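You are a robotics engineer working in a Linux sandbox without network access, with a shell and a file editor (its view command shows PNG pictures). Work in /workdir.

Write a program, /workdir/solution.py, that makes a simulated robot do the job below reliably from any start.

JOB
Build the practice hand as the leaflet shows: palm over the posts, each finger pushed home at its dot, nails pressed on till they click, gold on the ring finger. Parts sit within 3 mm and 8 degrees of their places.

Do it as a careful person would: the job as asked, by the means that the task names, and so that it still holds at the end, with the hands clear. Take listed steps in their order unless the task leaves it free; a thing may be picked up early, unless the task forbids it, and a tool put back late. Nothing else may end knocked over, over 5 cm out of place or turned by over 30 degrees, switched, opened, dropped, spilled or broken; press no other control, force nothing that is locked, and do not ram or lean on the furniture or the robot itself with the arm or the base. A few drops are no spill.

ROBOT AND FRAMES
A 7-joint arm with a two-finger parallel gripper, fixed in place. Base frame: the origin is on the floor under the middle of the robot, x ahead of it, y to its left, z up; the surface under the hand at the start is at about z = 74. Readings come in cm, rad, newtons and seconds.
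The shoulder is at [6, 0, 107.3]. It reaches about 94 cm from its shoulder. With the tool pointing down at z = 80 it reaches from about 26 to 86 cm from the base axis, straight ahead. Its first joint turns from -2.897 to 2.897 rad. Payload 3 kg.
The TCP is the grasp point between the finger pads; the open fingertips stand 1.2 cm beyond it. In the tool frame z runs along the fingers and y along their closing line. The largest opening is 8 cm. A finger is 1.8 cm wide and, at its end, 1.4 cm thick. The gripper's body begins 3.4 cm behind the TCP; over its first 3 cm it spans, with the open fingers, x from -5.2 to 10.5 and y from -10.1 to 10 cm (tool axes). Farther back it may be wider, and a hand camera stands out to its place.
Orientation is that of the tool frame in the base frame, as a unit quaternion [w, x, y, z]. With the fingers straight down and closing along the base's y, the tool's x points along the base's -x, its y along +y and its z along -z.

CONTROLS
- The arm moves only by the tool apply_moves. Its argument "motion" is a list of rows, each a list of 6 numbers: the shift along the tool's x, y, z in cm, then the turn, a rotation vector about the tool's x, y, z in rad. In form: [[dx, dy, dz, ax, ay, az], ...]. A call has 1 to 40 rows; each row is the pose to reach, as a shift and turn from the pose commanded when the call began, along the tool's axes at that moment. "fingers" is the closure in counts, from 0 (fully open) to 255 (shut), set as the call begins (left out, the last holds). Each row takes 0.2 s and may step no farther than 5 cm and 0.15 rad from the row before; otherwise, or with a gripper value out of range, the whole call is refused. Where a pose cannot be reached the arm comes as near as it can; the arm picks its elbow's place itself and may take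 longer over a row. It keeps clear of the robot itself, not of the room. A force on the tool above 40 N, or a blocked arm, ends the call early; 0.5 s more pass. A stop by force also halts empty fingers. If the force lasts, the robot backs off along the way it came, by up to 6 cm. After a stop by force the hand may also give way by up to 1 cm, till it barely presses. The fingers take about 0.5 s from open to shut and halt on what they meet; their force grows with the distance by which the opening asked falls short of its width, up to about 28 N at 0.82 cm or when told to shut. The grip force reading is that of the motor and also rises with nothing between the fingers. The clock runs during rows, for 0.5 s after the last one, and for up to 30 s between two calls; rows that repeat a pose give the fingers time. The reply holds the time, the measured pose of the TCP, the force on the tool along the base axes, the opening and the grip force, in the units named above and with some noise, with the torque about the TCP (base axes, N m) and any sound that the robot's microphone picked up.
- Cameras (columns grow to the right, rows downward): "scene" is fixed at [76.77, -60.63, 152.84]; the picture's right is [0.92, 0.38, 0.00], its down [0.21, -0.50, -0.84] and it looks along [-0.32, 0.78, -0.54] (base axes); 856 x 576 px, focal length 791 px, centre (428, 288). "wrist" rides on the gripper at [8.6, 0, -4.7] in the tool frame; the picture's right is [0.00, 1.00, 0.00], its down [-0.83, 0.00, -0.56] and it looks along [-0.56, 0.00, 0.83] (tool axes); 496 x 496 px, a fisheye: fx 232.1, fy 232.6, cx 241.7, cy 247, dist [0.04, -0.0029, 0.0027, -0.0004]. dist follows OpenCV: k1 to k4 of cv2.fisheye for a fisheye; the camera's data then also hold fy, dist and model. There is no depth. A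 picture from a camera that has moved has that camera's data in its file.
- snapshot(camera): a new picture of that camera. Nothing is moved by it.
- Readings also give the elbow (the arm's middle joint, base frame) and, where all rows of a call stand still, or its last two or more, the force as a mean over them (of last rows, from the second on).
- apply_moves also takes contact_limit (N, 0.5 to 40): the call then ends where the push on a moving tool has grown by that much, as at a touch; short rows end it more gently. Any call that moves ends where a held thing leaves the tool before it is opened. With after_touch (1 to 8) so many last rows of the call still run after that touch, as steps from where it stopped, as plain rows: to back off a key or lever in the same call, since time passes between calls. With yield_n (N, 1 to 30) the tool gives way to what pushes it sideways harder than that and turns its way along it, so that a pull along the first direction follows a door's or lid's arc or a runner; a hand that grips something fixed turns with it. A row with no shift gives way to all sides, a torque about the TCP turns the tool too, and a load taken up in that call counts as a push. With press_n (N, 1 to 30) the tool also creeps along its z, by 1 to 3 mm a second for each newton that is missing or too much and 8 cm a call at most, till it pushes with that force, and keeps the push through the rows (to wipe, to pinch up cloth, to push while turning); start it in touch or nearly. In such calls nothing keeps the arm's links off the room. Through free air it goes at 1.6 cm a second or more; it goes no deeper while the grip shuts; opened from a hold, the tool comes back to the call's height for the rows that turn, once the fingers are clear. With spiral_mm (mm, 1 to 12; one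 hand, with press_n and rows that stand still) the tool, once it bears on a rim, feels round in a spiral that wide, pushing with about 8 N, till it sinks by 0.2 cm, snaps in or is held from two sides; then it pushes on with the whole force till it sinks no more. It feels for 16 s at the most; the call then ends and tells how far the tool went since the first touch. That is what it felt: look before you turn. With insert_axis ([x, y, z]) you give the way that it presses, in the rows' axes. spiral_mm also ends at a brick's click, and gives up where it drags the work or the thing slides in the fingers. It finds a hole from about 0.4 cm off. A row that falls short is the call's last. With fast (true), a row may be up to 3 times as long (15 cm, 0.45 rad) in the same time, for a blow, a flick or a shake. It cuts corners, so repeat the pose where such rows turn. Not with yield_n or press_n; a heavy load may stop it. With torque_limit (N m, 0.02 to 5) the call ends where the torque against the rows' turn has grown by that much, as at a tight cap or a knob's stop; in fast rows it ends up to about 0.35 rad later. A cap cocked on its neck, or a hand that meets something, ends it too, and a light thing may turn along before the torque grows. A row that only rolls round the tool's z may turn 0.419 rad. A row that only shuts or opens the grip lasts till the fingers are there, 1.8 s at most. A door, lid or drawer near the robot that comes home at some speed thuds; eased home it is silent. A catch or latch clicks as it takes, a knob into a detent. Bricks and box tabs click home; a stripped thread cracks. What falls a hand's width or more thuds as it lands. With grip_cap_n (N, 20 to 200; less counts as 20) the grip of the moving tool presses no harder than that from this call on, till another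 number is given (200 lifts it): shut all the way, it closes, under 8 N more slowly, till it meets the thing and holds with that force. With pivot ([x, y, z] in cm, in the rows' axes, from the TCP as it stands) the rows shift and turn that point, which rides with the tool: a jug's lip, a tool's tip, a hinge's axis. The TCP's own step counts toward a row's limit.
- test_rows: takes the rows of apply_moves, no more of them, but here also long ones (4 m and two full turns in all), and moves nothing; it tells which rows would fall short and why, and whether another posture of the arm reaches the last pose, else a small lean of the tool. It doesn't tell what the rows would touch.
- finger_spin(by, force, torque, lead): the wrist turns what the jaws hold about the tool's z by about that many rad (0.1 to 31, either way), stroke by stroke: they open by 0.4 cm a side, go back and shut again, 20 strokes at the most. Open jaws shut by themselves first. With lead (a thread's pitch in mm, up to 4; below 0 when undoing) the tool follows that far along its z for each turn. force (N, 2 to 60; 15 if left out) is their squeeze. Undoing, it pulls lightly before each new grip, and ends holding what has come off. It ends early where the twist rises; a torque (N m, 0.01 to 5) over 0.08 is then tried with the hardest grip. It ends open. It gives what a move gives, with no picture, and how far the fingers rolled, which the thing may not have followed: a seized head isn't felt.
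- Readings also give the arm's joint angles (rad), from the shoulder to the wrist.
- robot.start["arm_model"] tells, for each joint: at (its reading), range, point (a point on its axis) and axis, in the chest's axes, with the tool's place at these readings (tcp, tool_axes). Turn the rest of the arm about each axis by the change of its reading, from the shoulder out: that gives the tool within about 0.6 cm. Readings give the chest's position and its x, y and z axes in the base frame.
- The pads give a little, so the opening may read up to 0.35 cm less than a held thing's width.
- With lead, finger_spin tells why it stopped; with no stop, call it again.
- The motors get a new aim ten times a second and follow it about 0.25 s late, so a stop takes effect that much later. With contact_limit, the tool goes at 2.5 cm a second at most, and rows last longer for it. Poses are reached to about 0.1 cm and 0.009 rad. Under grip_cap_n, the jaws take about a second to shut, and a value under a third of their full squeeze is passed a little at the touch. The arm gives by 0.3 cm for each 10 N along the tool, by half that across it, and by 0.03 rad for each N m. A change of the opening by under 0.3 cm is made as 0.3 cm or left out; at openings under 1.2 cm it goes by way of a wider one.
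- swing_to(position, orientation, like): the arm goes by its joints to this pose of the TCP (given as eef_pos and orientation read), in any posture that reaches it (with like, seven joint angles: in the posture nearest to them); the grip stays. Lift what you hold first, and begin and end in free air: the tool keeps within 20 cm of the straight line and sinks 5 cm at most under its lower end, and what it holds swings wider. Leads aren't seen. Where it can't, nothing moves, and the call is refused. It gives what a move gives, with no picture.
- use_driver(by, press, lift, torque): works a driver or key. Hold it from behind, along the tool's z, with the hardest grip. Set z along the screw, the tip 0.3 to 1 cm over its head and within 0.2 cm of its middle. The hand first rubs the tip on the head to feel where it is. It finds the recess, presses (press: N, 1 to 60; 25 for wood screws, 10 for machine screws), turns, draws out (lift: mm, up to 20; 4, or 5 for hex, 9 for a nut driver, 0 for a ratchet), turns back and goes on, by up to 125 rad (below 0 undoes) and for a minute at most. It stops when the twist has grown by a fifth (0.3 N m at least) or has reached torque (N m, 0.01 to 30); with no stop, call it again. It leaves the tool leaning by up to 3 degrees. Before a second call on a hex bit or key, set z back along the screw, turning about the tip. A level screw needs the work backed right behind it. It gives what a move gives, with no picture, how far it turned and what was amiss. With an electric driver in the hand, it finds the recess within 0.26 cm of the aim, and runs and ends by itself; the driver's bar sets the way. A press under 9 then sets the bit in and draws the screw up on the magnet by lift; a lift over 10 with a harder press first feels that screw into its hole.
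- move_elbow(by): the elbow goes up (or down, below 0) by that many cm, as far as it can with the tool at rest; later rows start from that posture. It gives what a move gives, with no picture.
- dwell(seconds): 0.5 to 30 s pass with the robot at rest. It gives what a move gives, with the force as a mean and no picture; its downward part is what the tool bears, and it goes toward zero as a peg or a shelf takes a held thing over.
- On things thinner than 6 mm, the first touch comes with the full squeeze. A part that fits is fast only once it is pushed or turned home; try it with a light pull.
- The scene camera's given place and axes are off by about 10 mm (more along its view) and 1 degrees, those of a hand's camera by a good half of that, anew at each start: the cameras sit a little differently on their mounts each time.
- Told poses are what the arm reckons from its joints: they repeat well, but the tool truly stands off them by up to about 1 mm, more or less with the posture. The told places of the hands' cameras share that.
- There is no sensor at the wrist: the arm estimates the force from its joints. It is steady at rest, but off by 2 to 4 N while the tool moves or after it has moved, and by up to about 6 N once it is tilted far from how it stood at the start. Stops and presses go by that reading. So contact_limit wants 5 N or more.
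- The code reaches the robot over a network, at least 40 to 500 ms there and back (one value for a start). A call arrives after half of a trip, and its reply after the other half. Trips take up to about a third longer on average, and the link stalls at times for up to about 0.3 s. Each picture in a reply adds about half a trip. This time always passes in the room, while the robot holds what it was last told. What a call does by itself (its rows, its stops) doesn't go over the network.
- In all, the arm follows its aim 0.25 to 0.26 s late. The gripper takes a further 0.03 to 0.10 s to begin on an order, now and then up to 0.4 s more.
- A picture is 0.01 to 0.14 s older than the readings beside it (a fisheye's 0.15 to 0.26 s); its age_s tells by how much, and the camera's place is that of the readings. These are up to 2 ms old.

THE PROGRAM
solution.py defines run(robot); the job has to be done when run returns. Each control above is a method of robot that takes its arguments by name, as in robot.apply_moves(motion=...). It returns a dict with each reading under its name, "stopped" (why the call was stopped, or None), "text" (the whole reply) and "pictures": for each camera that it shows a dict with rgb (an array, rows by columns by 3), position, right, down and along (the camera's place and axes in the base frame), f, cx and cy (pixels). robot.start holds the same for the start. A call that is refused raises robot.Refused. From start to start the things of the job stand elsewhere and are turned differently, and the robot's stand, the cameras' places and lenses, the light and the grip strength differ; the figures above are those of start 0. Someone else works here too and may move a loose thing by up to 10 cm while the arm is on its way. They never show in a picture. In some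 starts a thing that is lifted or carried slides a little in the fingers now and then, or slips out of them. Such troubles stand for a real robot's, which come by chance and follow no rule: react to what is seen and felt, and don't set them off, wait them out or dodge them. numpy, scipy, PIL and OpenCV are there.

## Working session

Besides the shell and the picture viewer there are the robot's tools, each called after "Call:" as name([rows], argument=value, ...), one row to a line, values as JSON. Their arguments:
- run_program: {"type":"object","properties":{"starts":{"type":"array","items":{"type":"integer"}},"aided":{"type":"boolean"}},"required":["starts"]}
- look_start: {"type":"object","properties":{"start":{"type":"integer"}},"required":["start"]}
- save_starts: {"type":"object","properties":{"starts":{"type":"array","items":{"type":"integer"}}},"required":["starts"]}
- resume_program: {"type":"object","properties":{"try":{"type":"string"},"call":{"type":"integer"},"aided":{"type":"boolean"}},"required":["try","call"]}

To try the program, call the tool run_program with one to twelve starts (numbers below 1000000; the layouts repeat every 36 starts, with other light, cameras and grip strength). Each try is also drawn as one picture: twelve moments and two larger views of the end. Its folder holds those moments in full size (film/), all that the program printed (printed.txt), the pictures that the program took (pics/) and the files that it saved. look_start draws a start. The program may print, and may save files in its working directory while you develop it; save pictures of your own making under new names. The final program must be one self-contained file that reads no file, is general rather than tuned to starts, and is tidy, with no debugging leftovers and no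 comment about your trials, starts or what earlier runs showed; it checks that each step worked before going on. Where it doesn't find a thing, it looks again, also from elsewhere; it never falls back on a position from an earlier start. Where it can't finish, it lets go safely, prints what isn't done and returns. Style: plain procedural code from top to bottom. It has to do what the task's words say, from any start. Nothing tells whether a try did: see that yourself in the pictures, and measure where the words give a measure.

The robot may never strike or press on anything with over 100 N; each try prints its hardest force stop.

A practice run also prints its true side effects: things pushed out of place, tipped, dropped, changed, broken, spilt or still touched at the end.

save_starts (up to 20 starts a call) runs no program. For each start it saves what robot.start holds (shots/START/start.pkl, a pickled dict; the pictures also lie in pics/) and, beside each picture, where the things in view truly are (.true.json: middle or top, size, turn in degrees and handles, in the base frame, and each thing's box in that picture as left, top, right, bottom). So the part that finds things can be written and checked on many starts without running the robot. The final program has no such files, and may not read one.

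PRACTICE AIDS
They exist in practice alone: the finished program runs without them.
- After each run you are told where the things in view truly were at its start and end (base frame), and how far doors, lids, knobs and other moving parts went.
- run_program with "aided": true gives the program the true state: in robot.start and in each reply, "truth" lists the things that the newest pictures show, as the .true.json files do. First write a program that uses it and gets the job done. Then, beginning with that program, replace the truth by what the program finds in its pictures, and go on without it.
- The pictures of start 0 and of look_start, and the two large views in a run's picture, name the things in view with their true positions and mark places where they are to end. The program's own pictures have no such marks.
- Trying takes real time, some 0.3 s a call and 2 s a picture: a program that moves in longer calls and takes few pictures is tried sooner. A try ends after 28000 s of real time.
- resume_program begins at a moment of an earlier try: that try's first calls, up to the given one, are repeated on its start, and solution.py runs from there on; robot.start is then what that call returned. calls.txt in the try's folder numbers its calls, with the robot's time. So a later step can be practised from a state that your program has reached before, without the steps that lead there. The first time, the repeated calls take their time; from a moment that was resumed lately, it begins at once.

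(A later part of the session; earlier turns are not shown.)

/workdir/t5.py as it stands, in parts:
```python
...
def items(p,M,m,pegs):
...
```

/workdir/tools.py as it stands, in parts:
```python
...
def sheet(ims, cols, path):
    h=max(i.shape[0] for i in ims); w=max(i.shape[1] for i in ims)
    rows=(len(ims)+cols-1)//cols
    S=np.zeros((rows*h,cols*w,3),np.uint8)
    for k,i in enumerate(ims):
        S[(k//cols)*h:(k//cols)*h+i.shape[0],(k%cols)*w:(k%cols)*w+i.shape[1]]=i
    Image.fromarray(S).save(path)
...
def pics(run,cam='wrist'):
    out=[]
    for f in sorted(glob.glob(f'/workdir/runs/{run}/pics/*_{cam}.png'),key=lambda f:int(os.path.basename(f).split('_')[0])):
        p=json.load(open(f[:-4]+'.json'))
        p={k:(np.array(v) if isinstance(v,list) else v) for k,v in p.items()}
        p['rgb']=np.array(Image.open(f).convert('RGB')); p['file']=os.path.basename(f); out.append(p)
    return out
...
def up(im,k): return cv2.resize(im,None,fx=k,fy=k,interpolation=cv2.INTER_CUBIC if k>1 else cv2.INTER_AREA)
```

View /workdir/tmp/a.png

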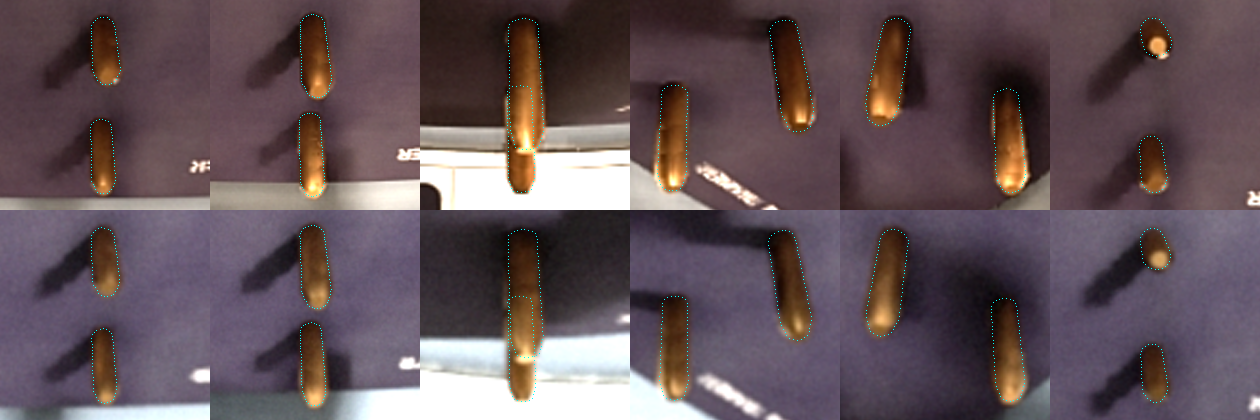

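```bash
cd /workdir; cat > src/p1_head.py <<'EOF'
"""Builds the practice hand: palm over the posts, fingers onto their pegs, nails into the fingertips.

Lengths are in cm, angles in rad, poses are 4 x 4 matrices. The frame of every part has z up and
x pointing from the fingertips towards the wrist. The tool's heading is the way its camera faces.
"""
import cv2
import numpy as np
from numpy.linalg import inv, norm
from scipy.ndimage import gaussian_filter1d
from scipy.spatial.transform import Rotation

# ---------------------------------------------------------------- the kit and the gripper

TABLE = 74.0
BOARD = 0.6                                  # thickness of the boards that the parts lie on
STAND_SIZE = (27.0, 25.0, 1.2)
POSTS_ON_STAND = (8.1, 1.18)                 # the point midway between the posts
POST_PITCH, POST_HEIGHT = 3.69, 3.3
CUFF = (6.1, 5.2, 2.7)                       # the palm's frame lies under the middle of its cuff
HOLDER_HEIGHT = 1.4                          # of the tubes that the nails wait in
PIN_LENGTH = 0.5

# In the leaflet's order: length, width, the dot on the palm, the peg's direction, the dot's hue
# against skin (as an angle in the plane of log red/green and log green/blue).
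FINGERS = {
    'ring': dict(length=7.56, width=1.7, knuckle=(-10.09, 1.11, 2.09), angle=-7.5, hue=152),
    'middle': dict(length=8.27, width=1.7, knuckle=(-10.38, -0.94, 2.09), angle=7.5, hue=237),
    'little': dict(length=5.97, width=1.6, knuckle=(-9.14, 2.99, 2.08), angle=-23.0, hue=96),
    'index': dict(length=7.08, width=1.7, knuckle=(-9.81, -2.91, 2.08), angle=22.5, hue=54),
    'thumb': dict(length=5.37, width=1.9, knuckle=(-6.32, -4.61, 2.19), angle=59.5, hue=298),
}
DOT_INSET, DOT_HEIGHT = 0.7, 1.6             # a finger's frame lies under its socket end
HOLE_INSET, HOLE_HEIGHT = 0.9, 1.2
PEG_LENGTH = 1.5

# Cross-sections of a nail, whose frame lies at the top of its pin: x, half width, height.
NAIL_SECTIONS = [(0.835, 0.287, 0.30), (0.756, 0.473, 0.37), (0.588, 0.631, 0.44), (0.291, 0.705, 0.53),
                 (-0.104, 0.727, 0.57), (-0.5, 0.711, 0.56), (-0.896, 0.652, 0.53), (-1.291, 0.537, 0.46),
                 (-1.588, 0.383, 0.39), (-1.756, 0.234, 0.33), (-1.835, 0.114, 0.24)]
NAIL_WIDTH = 1.42

FULL_OPENING = 8.0
FINGERTIP = 1.2                              # how far the jaws reach beyond the TCP
TOOL_DOWN = np.diag([-1.0, 1.0, -1.0, 1.0])
TRAVEL_HEIGHT = TABLE + 11.0


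class Trouble(Exception):
    """A step did not work out."""


# ---------------------------------------------------------------- poses

def frame(x=0.0, y=0.0, z=0.0, yaw=0.0):
    return twist([x, y, z, 0.0, 0.0, yaw])


def twist(vector):
    """The pose for a shift followed by a rotation vector."""
    pose = np.eye(4)
    pose[:3, :3] = cv2.Rodrigues(np.array(vector[3:6], float))[0]
    pose[:3, 3] = vector[:3]
    return pose


def untwist(pose):
    return np.r_[pose[:3, 3], Rotation.from_matrix(pose[:3, :3]).as_rotvec()]


def apply(pose, points):
    return np.asarray(points, float) @ pose[:3, :3].T + pose[:3, 3]


def raised(pose, height):
    return frame(z=height) @ pose


def at_height(pose, z):
    return raised(pose, z - pose[2, 3])


def wrap(angle):
    return (angle + np.pi) % (2 * np.pi) - np.pi


def yaw_of(pose):
    """The yaw of a part, or the heading of the tool."""
    return np.arctan2(-pose[0, 1], pose[1, 1])


def levelled(pose):
    return frame(*pose[:3, 3], yaw_of(pose))


def tilt_of(pose):
    return np.arccos(np.clip(pose[2, 2], -1, 1))


def tool_at(point, heading, pitch=0.0, roll=0.0):
    """The tool at a point, fingers down; pitch swings the fingertips forward."""
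    return frame(*point, heading) @ twist([0, 0, 0, 0, -pitch, 0]) @ twist([0, 0, 0, roll, 0, 0]) @ TOOL_DOWN


EOF
cat > src/p2_motion.py <<'EOF'
# ---------------------------------------------------------------- moving

def take_readings(bot, reply):
    w, x, y, z = reply['orientation']
    bot['tool'] = twist(np.r_[reply['eef_pos'], Rotation.from_quat([x, y, z, w]).as_rotvec()])
    bot['reply'] = reply
    return reply


def send(bot, rows, **options):
    rows = [[float(value) for value in row] for row in rows]
    return take_readings(bot, bot['robot'].apply_moves(motion=rows, **options))


def bearing(bot, point):
    """The direction from the shoulder to a point."""
    return np.arctan2(point[1] - bot['shoulder'][1], point[0] - bot['shoulder'][0])


def wrist_turn(bot, pose):
    """The tool's heading against its bearing, cut in the gap that the last joint cannot cross."""
    return wrap(yaw_of(pose) - bearing(bot, pose[:3, 3]) - np.pi / 4) + np.pi / 4


def spare_reach(bot, pose):
    """How much farther the arm could stretch with the tool at this pose."""
    axis = pose[:3, 2]
    offset = pose[:3, 3] - bot['hand_length'] * axis - bot['shoulder']
    along = offset @ axis
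    return bot['arm_length'] - np.hypot(along, norm(offset - along * axis) - bot['wrist_offset'])


def path(bot, start, end, step):
    """Poses from start to end, at most step apart, with the wrist turning the way it is free to."""
    headings = [bearing(bot, pose[:3, 3]) + wrist_turn(bot, pose) for pose in (start, end)]
    turn = headings[1] - headings[0]
    if norm(end[:3, 3] - start[:3, 3]) < 5 and abs(wrap(turn)) < 0.3:
        turn = wrap(turn)
    lean = inv(levelled(start)) @ start
    more_lean = untwist(inv(lean) @ inv(levelled(end)) @ end)
    shift = end[:3, 3] - start[:3, 3]
    count = int(max(norm(shift) / step, (abs(turn) + norm(more_lean[3:])) / 0.13)) + 1
    return [frame(*(start[:3, 3] + part * shift), headings[0] + part * turn) @ lean @ twist(part * more_lean)
            for part in np.arange(1, count + 1) / count]


def move(bot, *stations, step=4.0, **options):
    """Takes the tool through these poses and gives the last reply; a stop ends the way early."""
    poses = [bot['tool']]
    for station in stations:
        poses += path(bot, poses[-1], station, step) + [station]
    poses, origin = poses[1:], bot['tool']
    while True:
        batch, poses = poses[:40], poses[40:]
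        reply = send(bot, [untwist(inv(origin) @ pose) for pose in batch], **options)
        if reply['stopped'] or not poses:
            return reply
        origin = batch[-1]


def go(bot, *stations, step=4.0, **options):
    """A move through free air, which has to arrive."""
    reply = move(bot, *stations, step=step, **options)
    if reply['stopped'] or norm(bot['tool'][:3, 3] - stations[-1][:3, 3]) > 1.0:
        raise Trouble('the arm did not get where it was sent (%s)' % reply['stopped'])


def travel(bot, pose, step=4.0, **options):
    """Up, over everything on the table, and down to a pose."""
    here = bot['tool']
    if norm(pose[:2, 3] - here[:2, 3]) < 2 and abs(wrap(yaw_of(pose) - yaw_of(here))) < 0.2:
        return go(bot, pose, step=step, **options)
    stations = [at_height(end, TRAVEL_HEIGHT) for end in (here, pose) if end[2, 3] < TRAVEL_HEIGHT - 0.5]
    return go(bot, *stations, pose, step=step, **options)


def settle(bot, pose, tolerance=0.02):
    """Takes out what the arm leaves of a move."""
    for _ in range(4):
        error = untwist(inv(bot['tool']) @ pose)
        if norm(error[:3]) < tolerance and norm(error[3:]) < 0.004:
            return
        go(bot, pose, step=1.0)


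def counts(opening):
    return int(round(255 * (1 - np.clip(opening / FULL_OPENING, 0, 1))))


def set_jaws(bot, opening):
    """Drives the jaws to an opening and gives the width that they reach."""
    return send(bot, [np.zeros(6)] * 2, fingers=counts(opening))['width']


EOF
cat > src/p3_vision.py <<'EOF'
# ---------------------------------------------------------------- cameras

def told_pose(picture):
    left, _, right = np.linalg.svd(np.c_[picture['right'], picture['down'], picture['along']])
    pose = frame(*picture['position'])
    pose[:3, :3] = left @ right
    return pose


def make_view(picture, tool, gains):
    """A picture, smoothed and white-balanced, with its lens and the pose of the tool."""
    image = cv2.GaussianBlur(np.asarray(picture['rgb'], np.float32), (0, 0), 0.6) * np.float32(gains)
    lens = {key: picture[key] for key in ('f', 'fy', 'cx', 'cy', 'dist') if key in picture}
    return dict(image=image, lens=lens, tool=tool)


def look(bot):
    send(bot, [np.zeros(6)]) if bot['reply']['stopped'] else None
    picture = bot['robot'].snapshot(camera='wrist')['pictures']['wrist']
    view = make_view(picture, told_pose(picture) @ inv(bot['told_mount']), bot['gains'])
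    view['opening'] = bot['reply']['width']
    return view


def camera_of(bot, view):
    return view['camera'] if 'camera' in view else view['tool'] @ bot['mount']


def project(lens, points):
    """Pixels of points that are given in the camera's frame."""
    x, y, z = points[..., 0], points[..., 1], points[..., 2]
    if 'dist' in lens:
        radius = np.hypot(x, y) + 1e-9
        angle = np.arctan2(radius, z)
        scale = angle * np.polyval(np.r_[lens['dist'][::-1], 1.0], np.minimum(angle, 1.5) ** 2) / radius
    else:
        scale = 1 / np.maximum(z, 1e-3)
    return np.stack([lens['cx'] + lens['f'] * scale * x, lens['cy'] + lens.get('fy', lens['f']) * scale * y], -1)


def in_sight(bot, view, points):
    """Which points (in the camera's frame) are in the picture and not behind the gripper."""
    pixels = project(view['lens'], points)
    rows, columns = view['image'].shape[:2]
    seen = (pixels[..., 0] > 3) & (pixels[..., 0] < columns - 4) & (pixels[..., 1] > 3) & (pixels[..., 1] < rows - 4)
    if 'camera' in view:
        return seen
    seen &= points[..., 2] > np.cos(1.04) * norm(points, axis=-1)
    eye = bot['mount'][:3, 3]
    ray = points @ bot['mount'][:3, :3].T
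    forward = np.maximum(-ray[..., 0], 1e-6)
    beyond = forward > eye[0] - 1.0
    height = eye[2] + ray[..., 2] * (eye[0] - 1.0) / forward
    side = np.abs(eye[1] + ray[..., 1] * np.minimum((eye[0] + 1.0) / forward, 1.0))
    jaw = beyond & (height < FINGERTIP + 0.3) & (side > view['opening'] / 2 - 0.15)
    body = beyond & (ray[..., 2] < 0.3 * forward)
    return seen & ~jaw & ~body


def sample(image, pixels, method=cv2.INTER_LINEAR):
    return cv2.remap(image, pixels.astype(np.float32), None, method)


def top_view(bot, view, plane, half, cell):
    """The picture laid on a square of a frame's xy plane, and which of its cells are seen."""
    steps = cell * np.arange(-round(half / cell), round(half / cell) + 1)
    x, y = np.meshgrid(steps, steps)
    points = apply(inv(camera_of(bot, view)) @ plane, np.stack([x, y, 0 * x], -1))
    return sample(view['image'], project(view['lens'], points)), in_sight(bot, view, points)


# ---------------------------------------------------------------- colours

def chroma(colours):
    """Log red/green and log green/blue, which shade leaves alone."""
    logs = np.log(np.maximum(colours, 0) + 12)
    return logs[..., 0] - logs[..., 1], logs[..., 1] - logs[..., 2]


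def ramp(values, low, high):
    return np.clip((values - low) / (high - low), 0, 1)


def contrast(colours, kind):
    """A measure that is higher inside a patch of this kind than around it."""
    if kind in FINGERS:
        hue = np.radians(FINGERS[kind]['hue'])
        red, yellow = chroma(colours)
        return float(np.cos(hue)) * red + float(np.sin(hue)) * yellow
    if kind == 'brass':
        red, yellow = chroma(colours)
        return 0.3 * red + yellow
    weights = {'hole': (-0.4, -0.4, -0.2), 'white': (0.2, 0.3, 0.5), 'red': (1.0, -1.2, 0.0),
               'gold': (0.3, 0.9, -1.5), 'skin': (1.0, 0.2, -1.0)}[kind]
    return colours @ np.float32(weights) / 100


def spot(values, radius):
    """The mean over a disc less the mean over a ring around it; the radius is in cells."""
    size = int(np.ceil(1.7 * radius))
    distance = np.hypot(*np.mgrid[-size:size + 1, -size:size + 1]) / radius
    disc, ring = distance < 0.9, (distance > 1.1) & (distance <= 1.7)
    return cv2.filter2D(values, -1, np.float32(disc / disc.sum() - ring / ring.sum()))


def likeness(colours, kind, cell):
    """How much each cell of a top view looks like this kind of thing, from 0 to 1."""
    red, yellow = chroma(colours)
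    light = colours.mean(-1)
    if kind in FINGERS:
        red, yellow = spot(red, 0.32 / cell), spot(yellow, 0.32 / cell)
        off = wrap(np.arctan2(yellow, red) - np.radians(FINGERS[kind]['hue']))
        return ramp(np.hypot(red, yellow), 0.05, 0.7) * ramp(np.abs(off), 0.6, 0.3)
    if kind == 'hole':
        return ramp(-spot(np.log(light + 12), 0.2 / cell), 0.05, 0.9)
    if kind == 'skin':
        return ramp(np.minimum(red, yellow), 0.05, 0.12) * ramp(np.maximum(red, yellow), 0.7, 0.55) * ramp(light, 30, 55)
    if kind == 'white':
        return ramp(light, 60, 130) * ramp(red, 0.2, 0.12)
    if kind == 'stand':
        return ramp(red - yellow, 0.06, 0.2) * ramp(light, 130, 90) * ramp(red, 0.55, 0.4)
    if kind == 'brass':
        return ramp(yellow, 0.05, 0.45) * ramp(red, 0.0, 0.15)
    if kind == 'red':
        return ramp(red, 0.55, 0.9) * ramp(yellow, 0.35, 0.15)
    return ramp(yellow, 0.4, 0.65) * ramp(red, 0.5, 0.35) * ramp(light, 35, 55)


# ---------------------------------------------------------------- finding things roughly

def spread(kind, weight, points):
    """Probes for one kind of colour; a negative weight asks for its absence."""
    return [(kind, x, y, weight / len(points)) for x, y in points]


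def lattice(xs, ys):
    return [(x, y) for x in xs for y in ys]


def match(bot, view, plane, probes, within, yaws, cell):
    """The pose near a plane's origin where the probes agree best with a view, and its score up to 1."""
    margin = int(max(np.hypot(x, y) for _, x, y, _ in probes) / cell) + 2
    size = int(round(within / cell))
    colours, seen = top_view(bot, view, plane, (size + margin) * cell, cell)
    maps = {kind: np.float32(cv2.GaussianBlur(likeness(colours, kind, cell), (0, 0), 0.8) * seen)
            for kind in {probe[0] for probe in probes}}
    best, pose = -np.inf, plane
    for yaw in yaws:
        score = np.zeros((2 * size + 1, 2 * size + 1), np.float32)
        for kind, x, y, weight in probes:
            column = margin + round((x * np.cos(yaw) - y * np.sin(yaw)) / cell)
            row = margin + round((x * np.sin(yaw) + y * np.cos(yaw)) / cell)
            score += np.float32(weight) * maps[kind][row:row + 2 * size + 1, column:column + 2 * size + 1]
        _, top, _, (column, row) = cv2.minMaxLoc(cv2.GaussianBlur(score, (0, 0), 1.0))
        if top > best:
            best, pose = top, plane @ frame((column - size) * cell, (row - size) * cell, 0, yaw)
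    return pose, best / sum(max(probe[3], 0) for probe in probes)


def find(bot, view, model, guess, within, turn=np.pi, cell=0.1):
    """Looks for a level thing within a distance and an angle of a guess."""
    centre = frame(*model['centre'])
    probes = [(kind, x - centre[0, 3], y - centre[1, 3], weight) for kind, x, y, weight in model['probes']]
    extent = max(np.hypot(x, y) for _, x, y, _ in probes)
    yaws = np.linspace(-turn, turn, 2 * int(turn * extent / (2.5 * cell)) + 3)
    pose, score = match(bot, view, levelled(guess) @ centre, probes, within, yaws, cell)
    return pose @ inv(centre), score


# ---------------------------------------------------------------- measuring things by their outlines

def outline(points, spacing):
    """Evenly spaced points on the outline of a convex cloud, seen from the origin, and steps along it."""
    ahead = points.mean(0) / norm(points.mean(0))
    across = np.cross([0.0, 1.0, 0.0], ahead)
    flat = np.c_[points @ across, points @ np.cross(ahead, across)] / (norm(across) * points @ ahead)[:, None]
    first = cv2.convexHull(np.float32(100 * flat), returnPoints=False)[:, 0]
    second = np.roll(first, -1)
    lengths = np.r_[0, np.cumsum(norm(flat[second] - flat[first], axis=1))]
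    count = max(12, int(lengths[-1] / spacing))
    places = (np.arange(count) + 0.5) * lengths[-1] / count
    side = np.searchsorted(lengths, places) - 1
    steps = points[second[side]] - points[first[side]]
    return points[first[side]] + steps * ((places - lengths[side]) / np.diff(lengths)[side])[:, None], steps


def trace(bot, view, pose, patch, reach):
    """Searches the picture across the outline of a patch for its edge, up to reach pixels either way."""
    to_camera = inv(camera_of(bot, view)) @ pose
    cloud = apply(to_camera, patch['points'])
    if cloud[:, 2].min() < 1.0:
        return None
    points, steps = outline(cloud, 1.6 / view['lens']['f'])
    pixels = project(view['lens'], points)
    tangents = project(view['lens'], points + 0.01 * steps) - pixels
    normals = np.c_[tangents[:, 1], -tangents[:, 0]] / (norm(tangents, axis=1, keepdims=True) + 1e-12)
    normals *= np.sign(np.sum(normals * (pixels - pixels.mean(0))))
    own = apply(inv(to_camera), points)
    usable = in_sight(bot, view, points)
    if patch.get('whole') and usable.mean() < 0.9:
        return None
    if 'keep' in patch:
        usable &= patch['keep'](own, inv(to_camera)[:3, 3])
    if usable.sum() < 6:
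        return None
    own, pixels, normals = own[usable], pixels[usable], normals[usable]
    offsets = np.arange(-reach - 1.5, reach + 1.6, 0.25)
    colours = sample(view['image'], pixels[:, None] + normals[:, None] * offsets[:, None], cv2.INTER_CUBIC)
    fall = -4 * gaussian_filter1d(contrast(colours, patch['kind']), 2.5, axis=1, order=1, mode='nearest')
    peak = np.argmax(fall[:, 5:-5], axis=1) + 5
    before, top, after = (fall[np.arange(len(peak)), peak + shift] for shift in (-1, 0, 1))
    offset = offsets[peak] + 0.25 * np.clip(0.5 * (before - after) / np.minimum(before - 2 * top + after, -1e-9), -1, 1)
    sharp = (top >= before) & (top >= after) & (top > max(0.3 * np.percentile(top, 75), 0.015))
    return dict(view=view, patch=patch, points=own[sharp], normals=normals[sharp], sought=len(own),
                edges=(pixels + normals * offset[:, None])[sharp])


def misfit(edge, to_camera):
    """How far the model's outline lies outside the traced edge, in pixels."""
    gaps = np.sum((project(edge['view']['lens'], apply(to_camera, edge['points'])) - edge['edges']) * edge['normals'], 1)
    return gaps - gaps.mean() if edge['patch'].get('whole') and len(gaps) else gaps


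def solve(residuals, play, softness):
    """Robust Gauss-Newton from zero; play holds each parameter's likely size, 0 for a fixed one."""
    play = np.asarray(play, float)
    free = np.flatnonzero(play)
    values = np.zeros(len(play))
    for _ in range(5):
        errors = residuals(values)
        slopes = np.stack([(residuals(values + 1e-4 * np.eye(len(play))[k]) - errors) / 1e-4 for k in free], 1)
        weighted = slopes.T / (1 + (errors / softness) ** 2)
        stiffness = 1 / play[free] ** 2
        values[free] -= np.linalg.solve(weighted @ slopes + np.diag(stiffness), weighted @ errors + stiffness * values[free])
    return values


def measure(bot, views, model, pose, play, reaches=(4, 2.5, 1.5)):
    """Fits a model's outlines to the views. Gives the pose, the share of outline found, and the edges."""
    centre = frame(*model['centre'])
    for reach in reaches:
        edges = [trace(bot, view, pose, patch, reach) for view in views for patch in model['patches']]
        edges = [edge for edge in edges if edge]
        if sum(len(edge['points']) for edge in edges) < 12:
            return pose, 0.0, []
        cameras = [inv(camera_of(bot, edge['view'])) for edge in edges]

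        def residuals(values):
            moved = pose @ centre @ twist(values) @ inv(centre)
            return np.concatenate([misfit(edge, camera @ moved) for edge, camera in zip(edges, cameras)])

        pose = pose @ centre @ twist(solve(residuals, play, max(0.5, reach / 3))) @ inv(centre)
    found = sum(np.sum(np.abs(misfit(edge, camera @ pose)) < 1.0) for edge, camera in zip(edges, cameras))
    return pose, found / sum(edge['sought'] for edge in edges), edges


LYING = (1, 1, 0, 0, 0, 0.2)                 # the play of a thing on a known surface
LEVEL = (1, 1, 0.5, 0, 0, 0.2)               # ... of a level thing at any height
LOOSE = (1, 1, 0.5, 0.2, 0.2, 0.2)


# ---------------------------------------------------------------- what the things look like

def circle(x, y, z, radius):
    angles = np.linspace(0, 2 * np.pi, 24, endpoint=False)
    return np.c_[x + radius * np.cos(angles), y + radius * np.sin(angles), z + 0 * angles]


def dot_patch(name, x, y, z):
    dome = [circle(x, y, z + 0.1 * np.sin(angle), 0.32 * np.cos(angle)) for angle in (0, 0.5, 0.9, 1.3)]
    return dict(kind=name, points=np.concatenate(dome), whole=True)


def cuff_edges(points, eye):
    """The edges of the cuff's top that stand against the background, short of its corners."""
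    half = np.array(CUFF[:2]) / 2
    near_edge = np.abs(points[:, :2]) > half - 0.25
    side_hidden = np.sign(points[:, :2]) * eye[:2] < half
    return np.any(near_edge & side_hidden & (np.abs(points[:, :2]) > half - 1e-3), axis=1) & ~np.all(near_edge, axis=1)


def palm_model():
    dots = [dot_patch(name, *finger['knuckle']) for name, finger in FINGERS.items()]
    top = np.array([(x * CUFF[0] / 2, y * CUFF[1] / 2, CUFF[2]) for x, y in lattice((-1, 1), (-1, 1))])
    probes = (spread('skin', 1, lattice((-8.2, -6.6, -5), (-2, 0, 2)) + [(-5.6, -3.6)])
              + spread('white', 1, lattice((-2, 0, 2), (-1.6, 1.6)))
              + spread('skin', -1, lattice((-2, 0, 2), (-1.6, 1.6)) + [(-12.3, 0), (-8.8, -5.4), (-6, 5), (-3, -5.5)])
              + [(name, *finger['knuckle'][:2], 0.3) for name, finger in FINGERS.items()])
    return dict(centre=(-5, 0, 2.1), probes=probes, patches=dots + [dict(kind='white', points=top, keep=cuff_edges)])


def finger_model(name):
    length = FINGERS[name]['length']
    along = np.linspace(-1.7, 1.7 - length, 4)
    probes = (spread('skin', 1, lattice(along, (-0.35, 0.35)) + [(0.4 - length, 0)])
              + spread('skin', -0.6, lattice(along, (-1.5, 1.5)) + [(-length - 0.9, 0)])
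              + [(name, -DOT_INSET, 0, 1.0), ('hole', HOLE_INSET - length, 0, 0.5)])
    hole = dict(kind='hole', points=circle(HOLE_INSET - length, 0, HOLE_HEIGHT, 0.19), whole=True)
    return dict(centre=(-length / 2, 0, 1.4), probes=probes, patches=[dot_patch(name, -DOT_INSET, 0, DOT_HEIGHT), hole])


def nail_model(colour):
    arch = np.linspace(0, np.pi, 11)
    shell = [np.c_[x + 0 * arch, half * np.cos(arch), 0.02 + (top - 0.02) * np.sin(arch)] for x, half, top in NAIL_SECTIONS]
    rim = [[(x, 0.9 * half, -0.06), (x, -0.9 * half, -0.06)] for x, half, _ in NAIL_SECTIONS]
    inside = [(x, side * (half - 0.15)) for x, half, _ in NAIL_SECTIONS[2:9] for side in (-1, 1)] + [(0.65, 0), (-1.65, 0)]
    outside = [(x, side * (half + 0.25)) for x, half, _ in NAIL_SECTIONS[1:10] for side in (-1, 1)] + [(1.15, 0), (-2.15, 0)]
    return dict(centre=(-0.5, 0, 0.2), probes=spread(colour, 1, inside) + spread(colour, -1, outside),
                patches=[dict(kind=colour, points=np.concatenate(shell + rim))])


def posts_model():
    """The two posts, in the frame that the palm will have on them."""
    places = (-POST_PITCH / 2, POST_PITCH / 2)
    patches = [dict(kind='brass', points=np.concatenate([circle(x, 0, 0.15, 0.36), circle(x, 0, POST_HEIGHT - 0.45, 0.36),
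                                                         circle(x, 0, POST_HEIGHT - 0.1, 0.25)])) for x in places]
    probes = (spread('brass', 1, [(x + shift, 0) for x in places for shift in (-0.5, 0, 0.5)])
              + spread('brass', -1, lattice(places, (-1.0, 1.0))))
    return dict(centre=(0, 0, POST_HEIGHT / 2), probes=probes, patches=patches)


def stand_model():
    x, y = STAND_SIZE[0] / 2, STAND_SIZE[1] / 2
    spots = np.linspace(-0.8, 0.8, 5)

    def rim(out):
        return lattice((-x - out, x + out), y * spots) + lattice(x * spots, (-y - out, y + out))

    probes = spread('stand', 1, rim(-0.8)) + spread('stand', 0.5, rim(-5)) + spread('stand', -1, rim(1.2))
    return dict(centre=(0, 0, 0), probes=probes)


def seat_of(name):
    """Where a finger belongs, in the palm's frame."""
    finger = FINGERS[name]
    return frame(*finger['knuckle'][:2], 0, np.radians(finger['angle'])) @ frame(-DOT_INSET)


def bed_of(name):
    """Where a nail belongs, in its finger's frame."""
    return frame(HOLE_INSET - FINGERS[name]['length'], 0, HOLE_HEIGHT)


EOF
cat > src/p4_setup.py <<'EOF'
# ---------------------------------------------------------------- getting ready

def connect(robot):
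    """The program's state: the robot's last readings, the arm's measures and the hand camera's mount."""
    start, arm = robot.start, robot.start['arm_model']
    shoulder, elbow, wrist, flange = (np.array(arm['point'][k]) for k in (1, 3, 5, 6))
    axis = np.array(arm['tool_axes'][2])
    hand = np.array(arm['tcp']) - wrist
    bot = dict(robot=robot, gains=np.ones(3), shoulder=shoulder + start['chest position'],
               arm_length=norm(elbow - shoulder) + norm(wrist - elbow),
               hand_length=abs(hand @ axis), wrist_offset=norm(np.cross(hand, axis)))
    take_readings(bot, start)
    bot['told_mount'] = inv(bot['tool']) @ told_pose(start['pictures']['wrist'])
    bot['mount'] = bot['told_mount']
    return bot


def white_balance(colours):
    """Gains that make the table top grey; it is the commonest colour around the kit."""
    colours = colours.reshape(-1, 3)
    light = colours.mean(1)
    typical = np.median(colours[light > 0.7 * np.percentile(light, 70)], axis=0)
    return typical.mean() / typical


def viewpoint(bot, point, heading, distance, slant, roll=0.0):
    """A tool pose whose camera sees a point from a distance, at a slant from the vertical."""
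    sight = frame(yaw=heading) @ twist([0, 0, 0, roll, 0, 0])
    eye = np.asarray(point) - distance * apply(sight, [np.sin(slant), 0, -np.cos(slant)])
    for pitch in np.radians(np.arange(0, 31, 5)) + min(slant - 0.35, 0):
        pose = tool_at((0, 0, 0), heading, pitch, roll)
        pose[:3, 3] = eye - pose[:3, :3] @ bot['told_mount'][:3, 3]
        if spare_reach(bot, pose) > 2.0:
            return pose
    pull = 2.0 - spare_reach(bot, pose)
    towards = bearing(bot, pose[:3, 3])
    return frame(-1.2 * pull * np.cos(towards), -1.2 * pull * np.sin(towards)) @ pose


def calibrate(bot, palm):
    """Finds how the camera really sits on the hand, from views of the palm from many sides."""
    model = palm_model()
    middle = apply(palm, model['centre'])
    ahead = bearing(bot, middle)
    edges = []
    for turn, distance, slant, roll in [(0, 17, 25, 0), (0, 16, 10, 20), (0, 16, 10, -20), (0, 16, -8, 0),
                                        (-60, 16, 20, 0), (0, 22, 35, 0), (60, 16, 20, 0), (120, 17, 20, 0)]:
        go(bot, viewpoint(bot, middle, ahead + np.radians(turn), distance, np.radians(slant), np.radians(roll)))
        view = look(bot)
        pose, score = find(bot, view, model, palm, 2.5, 0.15)
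        pose, share, traced = measure(bot, [view], model, pose, LOOSE, (6, 4, 2.5, 1.5))
        print('calib', turn, round(score, 2), round(share, 2), untwist(pose).round(2))
        if share > 0.6:
            edges += traced

    def residuals(values):
        mount, pose = bot['told_mount'] @ twist(values[:6]), palm @ twist(values[6:])
        return np.concatenate([misfit(edge, inv(edge['view']['tool'] @ mount) @ pose) for edge in edges])

    play = [0.5] * 3 + [0.012] * 3 + [2, 2, 1, 0.1, 0.1, 0.2]
    values = solve(residuals, play, 20.0)
    first = values
    values = first + solve(lambda more: residuals(first + more), play, 1.0)
    print('mount', values[:6].round(4), 'rms', np.median(np.abs(residuals(values))))
    bot['mount'] = bot['told_mount'] @ twist(values[:6])
    return palm @ twist(values[6:])


EOF
cat > src/dev.py <<'EOF'
# ---- dev helpers
np.set_printoptions(precision=3,suppress=True,linewidth=200)
TR={}
def upd(r):
    for t in r.get('truth') or []:
        TR[t['name'].replace('practice ','').replace(' finger','') if 'nail' not in t['name'] else 'nail%.0f_%.0f'%tuple(t['centre'][:2])]=t
def tpose(name):
    t=TR[name]; F=frame(*t['centre'][:2],t['foot_top_z'][0],np.radians(t['yaw']+90))
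    if name=='palm': return F@frame(4.75,1.2)
    if name=='stand': return F@frame(z=1.2)
    if name in FINGERS: return F@frame(FINGERS[name]['length']/2)
    return F@frame(.5,0,.5)
def pp(T):
    return '(%.2f %.2f %.2f | yaw %.1f lean %s)'%(*T[:3,3],np.degrees(yaw_of(T)),np.degrees(untwist(inv(levelled(T))@T@(TOOL_DOWN if T[2,2]<0 else np.eye(4)))[3:5]).round(1))
def rep(tag,r):
    extra=[l for l in r['text'].split('\n') if l.split(':')[0] not in ('time','eef_pos','orientation','force','ft_torque','width','grasp_force','joint angles','elbow','chest position','chest axes',"joints allow a turn about the tool's z of")]
    print(tag,r['eef_pos'],'F',r['force'],'w',r['width'],r['grasp_force'],r['stopped'],extra)
class Spy:
    def __init__(s,robot): s.r=robot; s.start=robot.start; s.Refused=robot.Refused; s.n=0; s.loud=False; upd(robot.start)
    def __getattr__(s,k):
        f=getattr(s.r,k)
        def g(**kw):
            r=f(**kw); s.n+=1; upd(r)
            if k=='apply_moves' and (s.loud or r['stopped'] or 'sound' in r['text']): rep('  #%d %s'%(s.n,{a:b for a,b in kw.items() if a!='motion'}),r)
            return r
        return g
EOF
cat > src/exp3.py <<'EOF'
def run(robot):
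    robot=Spy(robot); bot=connect(robot); print({k:v for k,v in bot.items() if k not in('robot','reply')})
    stand=tpose('stand')
    go(bot,tool_at(apply(stand,[0,0,25]),yaw_of(stand))); v=look(bot)
    c,seen=top_view(bot,v,stand,40,.5); bot['gains']=white_balance(c[seen]); print(bot['gains'])
    print(robot.test_rows(motion=[[0,0,10,0,0,0],[-40,0,10,0,0,0]]))
    palm=calibrate(bot,tpose('palm')); print('palm',pp(palm),pp(tpose('palm')))
    posts=stand@frame(*POSTS_ON_STAND); M=posts_model(); views=[]
    for y,x in ((0,-2),(5,-1),(-5,-1)):
        travel(bot,tool_at(apply(posts,[x,y,7]),yaw_of(posts))); views.append(look(bot))
    p0,sc=find(bot,views[0],M,posts,2,.1); posts,sh,_=measure(bot,views,M,p0,LYING,(8,5,3,2)); print('posts',pp(p0),sc,pp(posts),sh)
    for v in views: print('   ',pp(measure(bot,[v],M,posts,LYING,(3,2))[0]))
    PM=palm_model()
    hold=tool_at((0.3,0,2.3),0)
    travel(bot,raised(levelled(palm)@hold,5)); v=look(bot); palm,sh,_=measure(bot,[v],PM,palm,LOOSE); print('palm',pp(palm),sh)
    robot.loud=True
    g=levelled(palm)@hold; go(bot,g,step=1.5); settle(bot,g); print('want',pp(g),pp(bot['tool']))
    v=look(bot); print('w',set_jaws(bot,0)); v=look(bot); p,sh,_=measure(bot,[v],PM,palm,LOOSE); print('palm gripped',pp(p),sh,pp(inv(v['tool']@TOOL_DOWN)@p))
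    held=inv(v['tool'])@p
    travel(bot,raised(posts,4.3)@inv(held),step=2.5)
    v=look(bot); p,sh,_=measure(bot,[v],PM,v['tool']@held,LOOSE); print('palm carried',pp(p),sh,pp(inv(v['tool']@TOOL_DOWN)@p)); held=inv(v['tool'])@p
    settle(bot,raised(posts,3.6)@inv(held)); look(bot)
    move(bot,raised(posts,-.4)@inv(held),step=.3,contact_limit=8); print('palm at',pp(bot['tool']@held),pp(posts))
    look(bot); set_jaws(bot,8); go(bot,raised(bot['tool'],7)); v=look(bot)
    p,sh,_=measure(bot,[v],PM,posts,LOOSE); print('palm placed',pp(p),sh,TR['palm'])
    # touch the stand with shut jaws
    travel(bot,tool_at(apply(stand,[-5,6,3]),yaw_of(stand)),fingers=255); look(bot)
    move(bot,tool_at(apply(stand,[-5,6,.5]),yaw_of(stand)),step=.1,contact_limit=5); look(bot)
    send(bot,[np.zeros(6)]*3)
    for k in range(4): send(bot,[[0,0,-.1,0,0,0]]*3)
    go(bot,raised(bot['tool'],8))
    pickle.dump((bot['mount'],bot['gains']),open('state.pkl','wb'))
import pickle
EOF
cat src/p1_head.py src/p2_motion.py src/p3_vision.py src/p4_setup.py src/dev.py src/exp3.py > solution.py; python3 -c "import solution"
```

```text
(no output)
```

Call:
run_program(starts=[24], aided=true)

```text
start 24: the program ran to its end; ended at 72 s after 59 calls; force stops 1, the hardest at 40 N; side effects: none; picture: runs/006_start24/film.png
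truly, at the start (base frame, cm): practice stand middle [42.1, 41.6, 76.2], turned -44.0 degrees; practice palm middle [59.1, 23.0, 75.9], turned -49.0 degrees; practice ring finger middle [14.8, 66.8, 75.4], turned -54.0 degrees; practice thumb middle [17.3, 63.0, 75.4], turned -61.0 degrees; practice middle finger middle [19.6, 59.5, 75.4], turned -57.0 degrees; practice little finger middle [21.9, 56.0, 75.4], turned -52.0 degrees; practice index finger middle [24.4, 52.2, 75.4], turned -59.0 degrees; practice nail middle [59.8, 10.4, 76.0], turned -49.0 degrees; practice nail middle [62.5, 12.8, 76.0], turned -49.0 degrees; practice nail middle [65.2, 15.1, 76.0], turned -49.0 degrees; practice nail middle [68.0, 17.5, 76.0], turned -49.0 degrees; practice nail middle [70.7, 19.9, 76.0], turned -49.0 degrees; finger board middle [19.6, 59.5, 74.3], turned -57.0 degrees; practice hand leaflet middle [57.3, 63.0, 87.3], turned -46.0 degrees
truly, at the end (base frame, cm): practice stand middle [42.1, 41.6, 76.2], turned -44.0 degrees; practice palm middle [44.5, 44.0, 76.7], turned -44.0 degrees; practice ring finger middle [14.8, 66.8, 75.4], turned -54.0 degrees; practice thumb middle [17.3, 63.0, 75.4], turned -61.0 degrees; practice middle finger middle [19.6, 59.5, 75.4], turned -57.0 degrees; practice little finger middle [21.9, 56.0, 75.4], turned -52.0 degrees; practice index finger middle [24.4, 52.2, 75.4], turned -59.0 degrees; practice nail middle [59.8, 10.4, 76.0], turned -49.0 degrees; practice nail middle [62.5, 12.8, 76.0], turned -49.0 degrees; practice nail middle [65.2, 15.1, 76.0], turned -49.0 degrees; practice nail middle [68.0, 17.5, 76.0], turned -49.0 degrees; practice nail middle [70.7, 19.9, 76.0], turned -49.0 degrees; finger board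 middle [19.6, 59.5, 74.3], turned -57.0 degrees; practice hand leaflet middle [57.3, 63.0, 87.3], turned -46.0 degrees; palm board middle [60.9, 20.9, 75.0], turned -49.0 degrees
d its limit at 40 N (the readings are from after the stop); the commanded pose is now the measured one ['stops so far: 1, the hardest at 40 N', 'stopped in row 15: the force on the tool passed its limit at 40 N (the readings are from after the stop); the commanded pose is now the measured one']
palm at (46.96 48.30 75.16 | yaw 46.1 lean [ 0.1 -0.1]) (46.90 48.25 75.20 | yaw 46.4 lean [0. 0.])
  #44 {} [47.17, 48.59, 77.46] F [-1.3, -0.4, 0.4] w 5.18 23.9 None ['mean force: [-1.31, -0.7, 2.04]', 'stops so far: 1, the hardest at 40 N']
  #46 {'fingers': 0} [47.18, 48.59, 77.46] F [-1.4, -0.4, 1.5] w 7.97 0.0 None ['mean force: [-1.27, -0.53, 1.56]', 'stops so far: 1, the hardest at 40 N']
  #47 {} [47.19, 48.6, 84.48] F [0.1, -0.8, 0.6] w 7.97 0.0 None ['stops so far: 1, the hardest at 40 N']
palm placed (46.94 48.29 75.21 | yaw 46.2 lean [-0.1 -0.2]) 0.96875 {'name': 'practice palm', 'centre': [44.5, 44.0, 76.7], 'size': [10.7, 15.6, 2.7], 'yaw': -44.0, 'tilt': 0, 'foot_top_z': [75.3, 78.0]}
  #49 {'fingers': 255} [34.31, 42.1, 78.24] F [0.2, -2.5, 0.6] w 0.0 19.0 None ['stops so far: 1, the hardest at 40 N']
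  #51 {'contact_limit': 5} [34.3, 42.19, 76.49] F [0.7, -2.4, 1.7] w 0.0 19.1 stopped in row 22: the force on the tool changed by as much as was asked; the commanded pose now lies on the row's line, as far along as the tool got ['stops so far: 1, the hardest at 40 N', "stopped in row 22: the force on the tool changed by as much as was asked; the commanded pose now lies on the row's line, as far along as the tool got"]
  #52 {} [34.32, 42.19, 76.5] F [0.5, -3.0, 2.6] w 0.0 18.6 None ['mean force: [0.38, -2.99, 2.74]', 'stops so far: 1, the hardest at 40 N']
  #54 {} [34.31, 42.19, 76.51] F [0.7, -2.4, 1.5] w 0.0 18.4 None ['mean force: [0.35, -3.06, 2.99]', 'stops so far: 1, the hardest at 40 N']
  #55 {} [34.31, 42.19, 76.51] F [0.8, -2.4, 1.5] w 0.0 18.4 None ['mean force: [0.73, -2.58, 1.67]', 'stops so far: 1, the hardest at 40 N']
  #56 {} [34.3, 42.2, 76.67] F [0.9, -3.1, 0.9] w 0.0 18.6 None ['mean force: [0.78, -3.0, 0.96]', 'stops so far: 1, the hardest at 40 N']
  #57 {} [34.3, 42.2, 76.76] F [0.5, -2.5, 0.5] w 0.0 18.5 None ['mean force: [0.41, -2.6, 0.57]', 'stops so far: 1, the hardest at 40 N']
  #58 {} [34.3, 42.19, 76.85] F [0.3, -2.3, 0.2] w 0.0 18.4 None ['mean force: [0.22, -2.33, 0.18]', 'stops so far: 1, the hardest at 40 N']
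  #59 {} [34.31, 42.12, 84.84] F [0.9, -1.8, -0.1] w 0.0 18.7 None ['stops so far: 1, the hardest at 40 N']
```

```bash
cd /workdir; cut -c1-330 runs/006_start24/printed.txt | head -42; ls runs/006_start24 runs/006_start24/pics | tr '\n' ' '
```

```text
{'gains': array([1., 1., 1.]), 'shoulder': array([  6.  ,  -0.01, 107.3 ]), 'arm_length': np.float64(71.9404053270445), 'hand_length': np.float64(20.69734), 'wrist_offset': np.float64(8.805220209023114), 'tool': array([[ -1.  ,   0.  ,   0.  ,  31.4 ],
       [  0.  ,   1.  ,   0.  ,  46.35],
       [ -0.  ,   0.  ,  -1.  , 107.86],
       [  0.  ,   0.  ,   0.  ,   1.  ]]), 'told_mount': array([[-0.001, -0.827, -0.563,  8.64 ],
       [ 1.   , -0.001,  0.   , -0.1  ],
       [-0.001, -0.563,  0.827, -4.81 ],
       [ 0.   ,  0.   ,  0.   ,  1.   ]]), 'mount': array([[-0.001, -0.827, -0.563,  8.64 ],
       [ 1.   , -0.001,  0.   , -0.1  ],
       [-0.001, -0.563,  0.827, -4.81 ],
       [ 0.   ,  0.   ,  0.   ,  1.   ]])}
[0.936 0.995 1.078]
{'stopped': None, 'text': 'would fall short: row 2 (row 2: the arm is stretched; short by 14.4 cm and 0.0 rad; no clear posture reaches the last pose from here)', 'would fall short': 'row 2 (row 2: the arm is stretched; short by 14.4 cm and 0.0 rad; no clear posture reaches the last pose from here)', 'truth': [{'name': 'practice
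calib 0 0.88 0.97 [61.68 26.69 74.73 -0.    0.    0.72]
calib 0 0.86 0.96 [61.71 26.65 74.69  0.01 -0.    0.72]
calib 0 0.85 0.97 [61.74 26.73 74.79 -0.    0.    0.72]
calib 0 0.83 0.96 [61.82 26.75 74.97  0.   -0.02  0.72]
calib -60 0.86 0.94 [61.44 27.05 74.69 -0.   -0.    0.72]
calib 0 0.85 1.0 [61.73 26.71 74.7   0.    0.    0.72]
calib 60 0.87 0.92 [62.11 26.73 74.7   0.01  0.    0.72]
calib 120 0.81 0.97 [62.37 27.14 74.73  0.01 -0.01  0.72]
mount [ 0.259  0.255  0.348  0.003 -0.001  0.008] rms 0.2169839618848567
palm (61.92 27.06 74.55 | yaw 40.9 lean [ 0. -0.]) (61.90 27.02 74.60 | yaw 41.0 lean [0. 0.])
posts (47.16 48.53 75.20 | yaw 46.0 lean [0. 0.]) 0.9926308989524841 (46.90 48.25 75.20 | yaw 46.4 lean [0. 0.]) 0.764525993883792
    (46.97 48.32 75.20 | yaw 47.0 lean [0. 0.])
    (46.89 48.27 75.20 | yaw 46.9 lean [0. 0.])
    (46.90 48.22 75.20 | yaw 45.9 lean [0. 0.])
palm (61.92 27.06 74.51 | yaw 41.0 lean [ 0.3 -0.3]) 0.9190140845070423
  #28 {} [62.07, 27.26, 76.87] F [0.3, -0.1, 2.0] w 7.99 0.2 None []
  #29 {} [62.19, 27.24, 76.75] F [0.6, 0.7, 2.0] w 7.99 0.0 None []
  #30 {} [62.08, 27.28, 76.88] F [1.2, 0.9, 1.6] w 7.99 0.1 None []
  #31 {} [62.19, 27.2, 76.78] F [0.3, 0.2, 1.6] w 7.99 0.0 None []
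  #32 {} [62.2, 27.33, 76.77] F [-0.1, -0.2, 1.1] w 7.99 0.1 None []
want (62.14 27.26 76.81 | yaw 41.0 lean [0. 0.]) (62.20 27.33 76.77 | yaw 40.9 lean [0.3 0.2])
  #34 {'fingers': 255} [62.2, 27.33, 76.78] F [-0.3, 0.0, 1.2] w 5.18 23.9 None ['mean force: [-0.2, -0.11, 1.4]']
w 5.18
palm gripped (61.93 27.04 74.52 | yaw 40.8 lean [-0.  -0.1]) 0.655 (-0.40 -0.06 -2.31 | yaw -0.1 lean [-0.3 -0.3])
  #36 {} [47.14, 48.57, 81.78] F [-1.2, -1.3, 0.6] w 5.18 24.3 None []
palm carried (46.93 48.29 79.48 | yaw 46.2 lean [ 0.2 -0.3]) 0.803030303030303 (-0.39 -0.06 -2.30 | yaw -0.1 lean [-0.2 -0.4])
  #38 {} [47.16, 48.57, 81.07] F [-1.2, -2.3, 0.7] w 5.18 23.8 None []
  #39 {} [47.13, 48.6, 81.11] F [-1.2, -1.4, -0.5] w 5.18 24.1 None []
  #40 {} [47.14, 48.6, 81.07] F [-1.2, -1.5, -0.7] w 5.18 23.6 None []
  #41 {} [47.13, 48.59, 81.12] F [-1.0, -1.3, -0.9] w 5.18 24.2 None []
runs/006_start24: calls.txt film film.png pics printed.txt solution.py state.pkl  runs/006_start24/pics: 000_scene.json 000_scene.png 000_wrist.json 000_wrist.png 002_wrist.json 002_wrist.png 005_wrist.json 005_wrist.png 008_wrist.json 008_wrist.png 010_wrist.json 010_wrist.png 012_wrist.json 012_wrist.png 015_wrist.json 015_wrist.png 017_wrist.json 017_wrist.png 020_wrist.json 020_wrist.png 022_wrist.json 022_wrist.png 025_wrist.json 025_wrist.png 027_wrist.json 027_wrist.png 029_wrist.json 029_wrist.png 032_wrist.json 032_wrist.png 039_wrist.json 039_wrist.png 041_wrist.json 041_wrist.png 044_wrist.json 044_wrist.png 049_wrist.json 049_wrist.png 053_wrist.json 053_wrist.png 056_wrist.json 056_wrist.png 059_wrist.json 059_wrist.png 063_wrist.json 063_wrist.png 
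```

```bash
cd /workdir; grep -n '#43' runs/006_start24/printed.txt | cut -c1-200; python3 -c "
from tools import *
P=pics('006_start24'); print([p['file'][:3] for p in P])
sheet([P[i]['rgb'] for i in (15,17,18,20)]+[up(P[21]['rgb'][270:435,160:325],3),up(P[22]['rgb'][270:435,160:325],3)],3,'tmp/a.png')"
```

```text
43:  #43 {'contact_limit': 8} [47.2, 48.62, 77.46] F [-0.4, 0.0, 1.7] w 5.18 23.7 stopped in row 15: the force on the tool passed its limit at 40 N (the readings are from after the stop); the commande
['000', '002', '005', '008', '010', '012', '015', '017', '020', '022', '025', '027', '029', '032', '039', '041', '044', '049', '053', '056', '059', '063']Traceback (most recent call last):
  File "<string>", line 4, in <module>
    sheet([P[i]['rgb'] for i in (15,17,18,20)]+[up(P[21]['rgb'][270:435,160:325],3),up(P[22]['rgb'][270:435,160:325],3)],3,'tmp/a.png')
                                                                                       ~^^^^
IndexError: list index out of range
```

View /workdir/tmp/a.png

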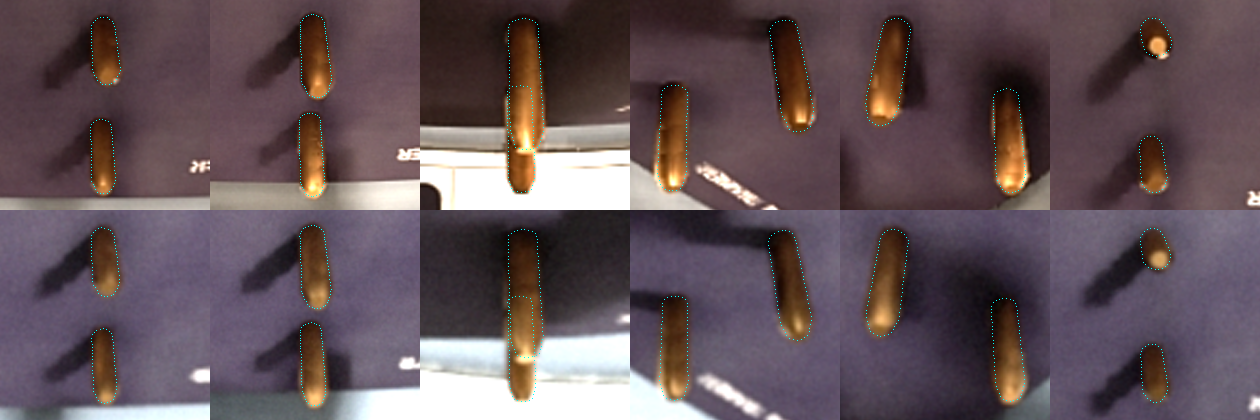

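```bash
cd /workdir; python3 -c "
from tools import *
P=pics('006_start24')
sheet([up(x,.85) for x in [P[i]['rgb'] for i in (14,16,18,19)]+[up(P[20]['rgb'][270:435,160:325],3),up(P[21]['rgb'][270:435,160:325],3)]],3,'tmp/a.png')" && echo ok
```

```text
ok
```

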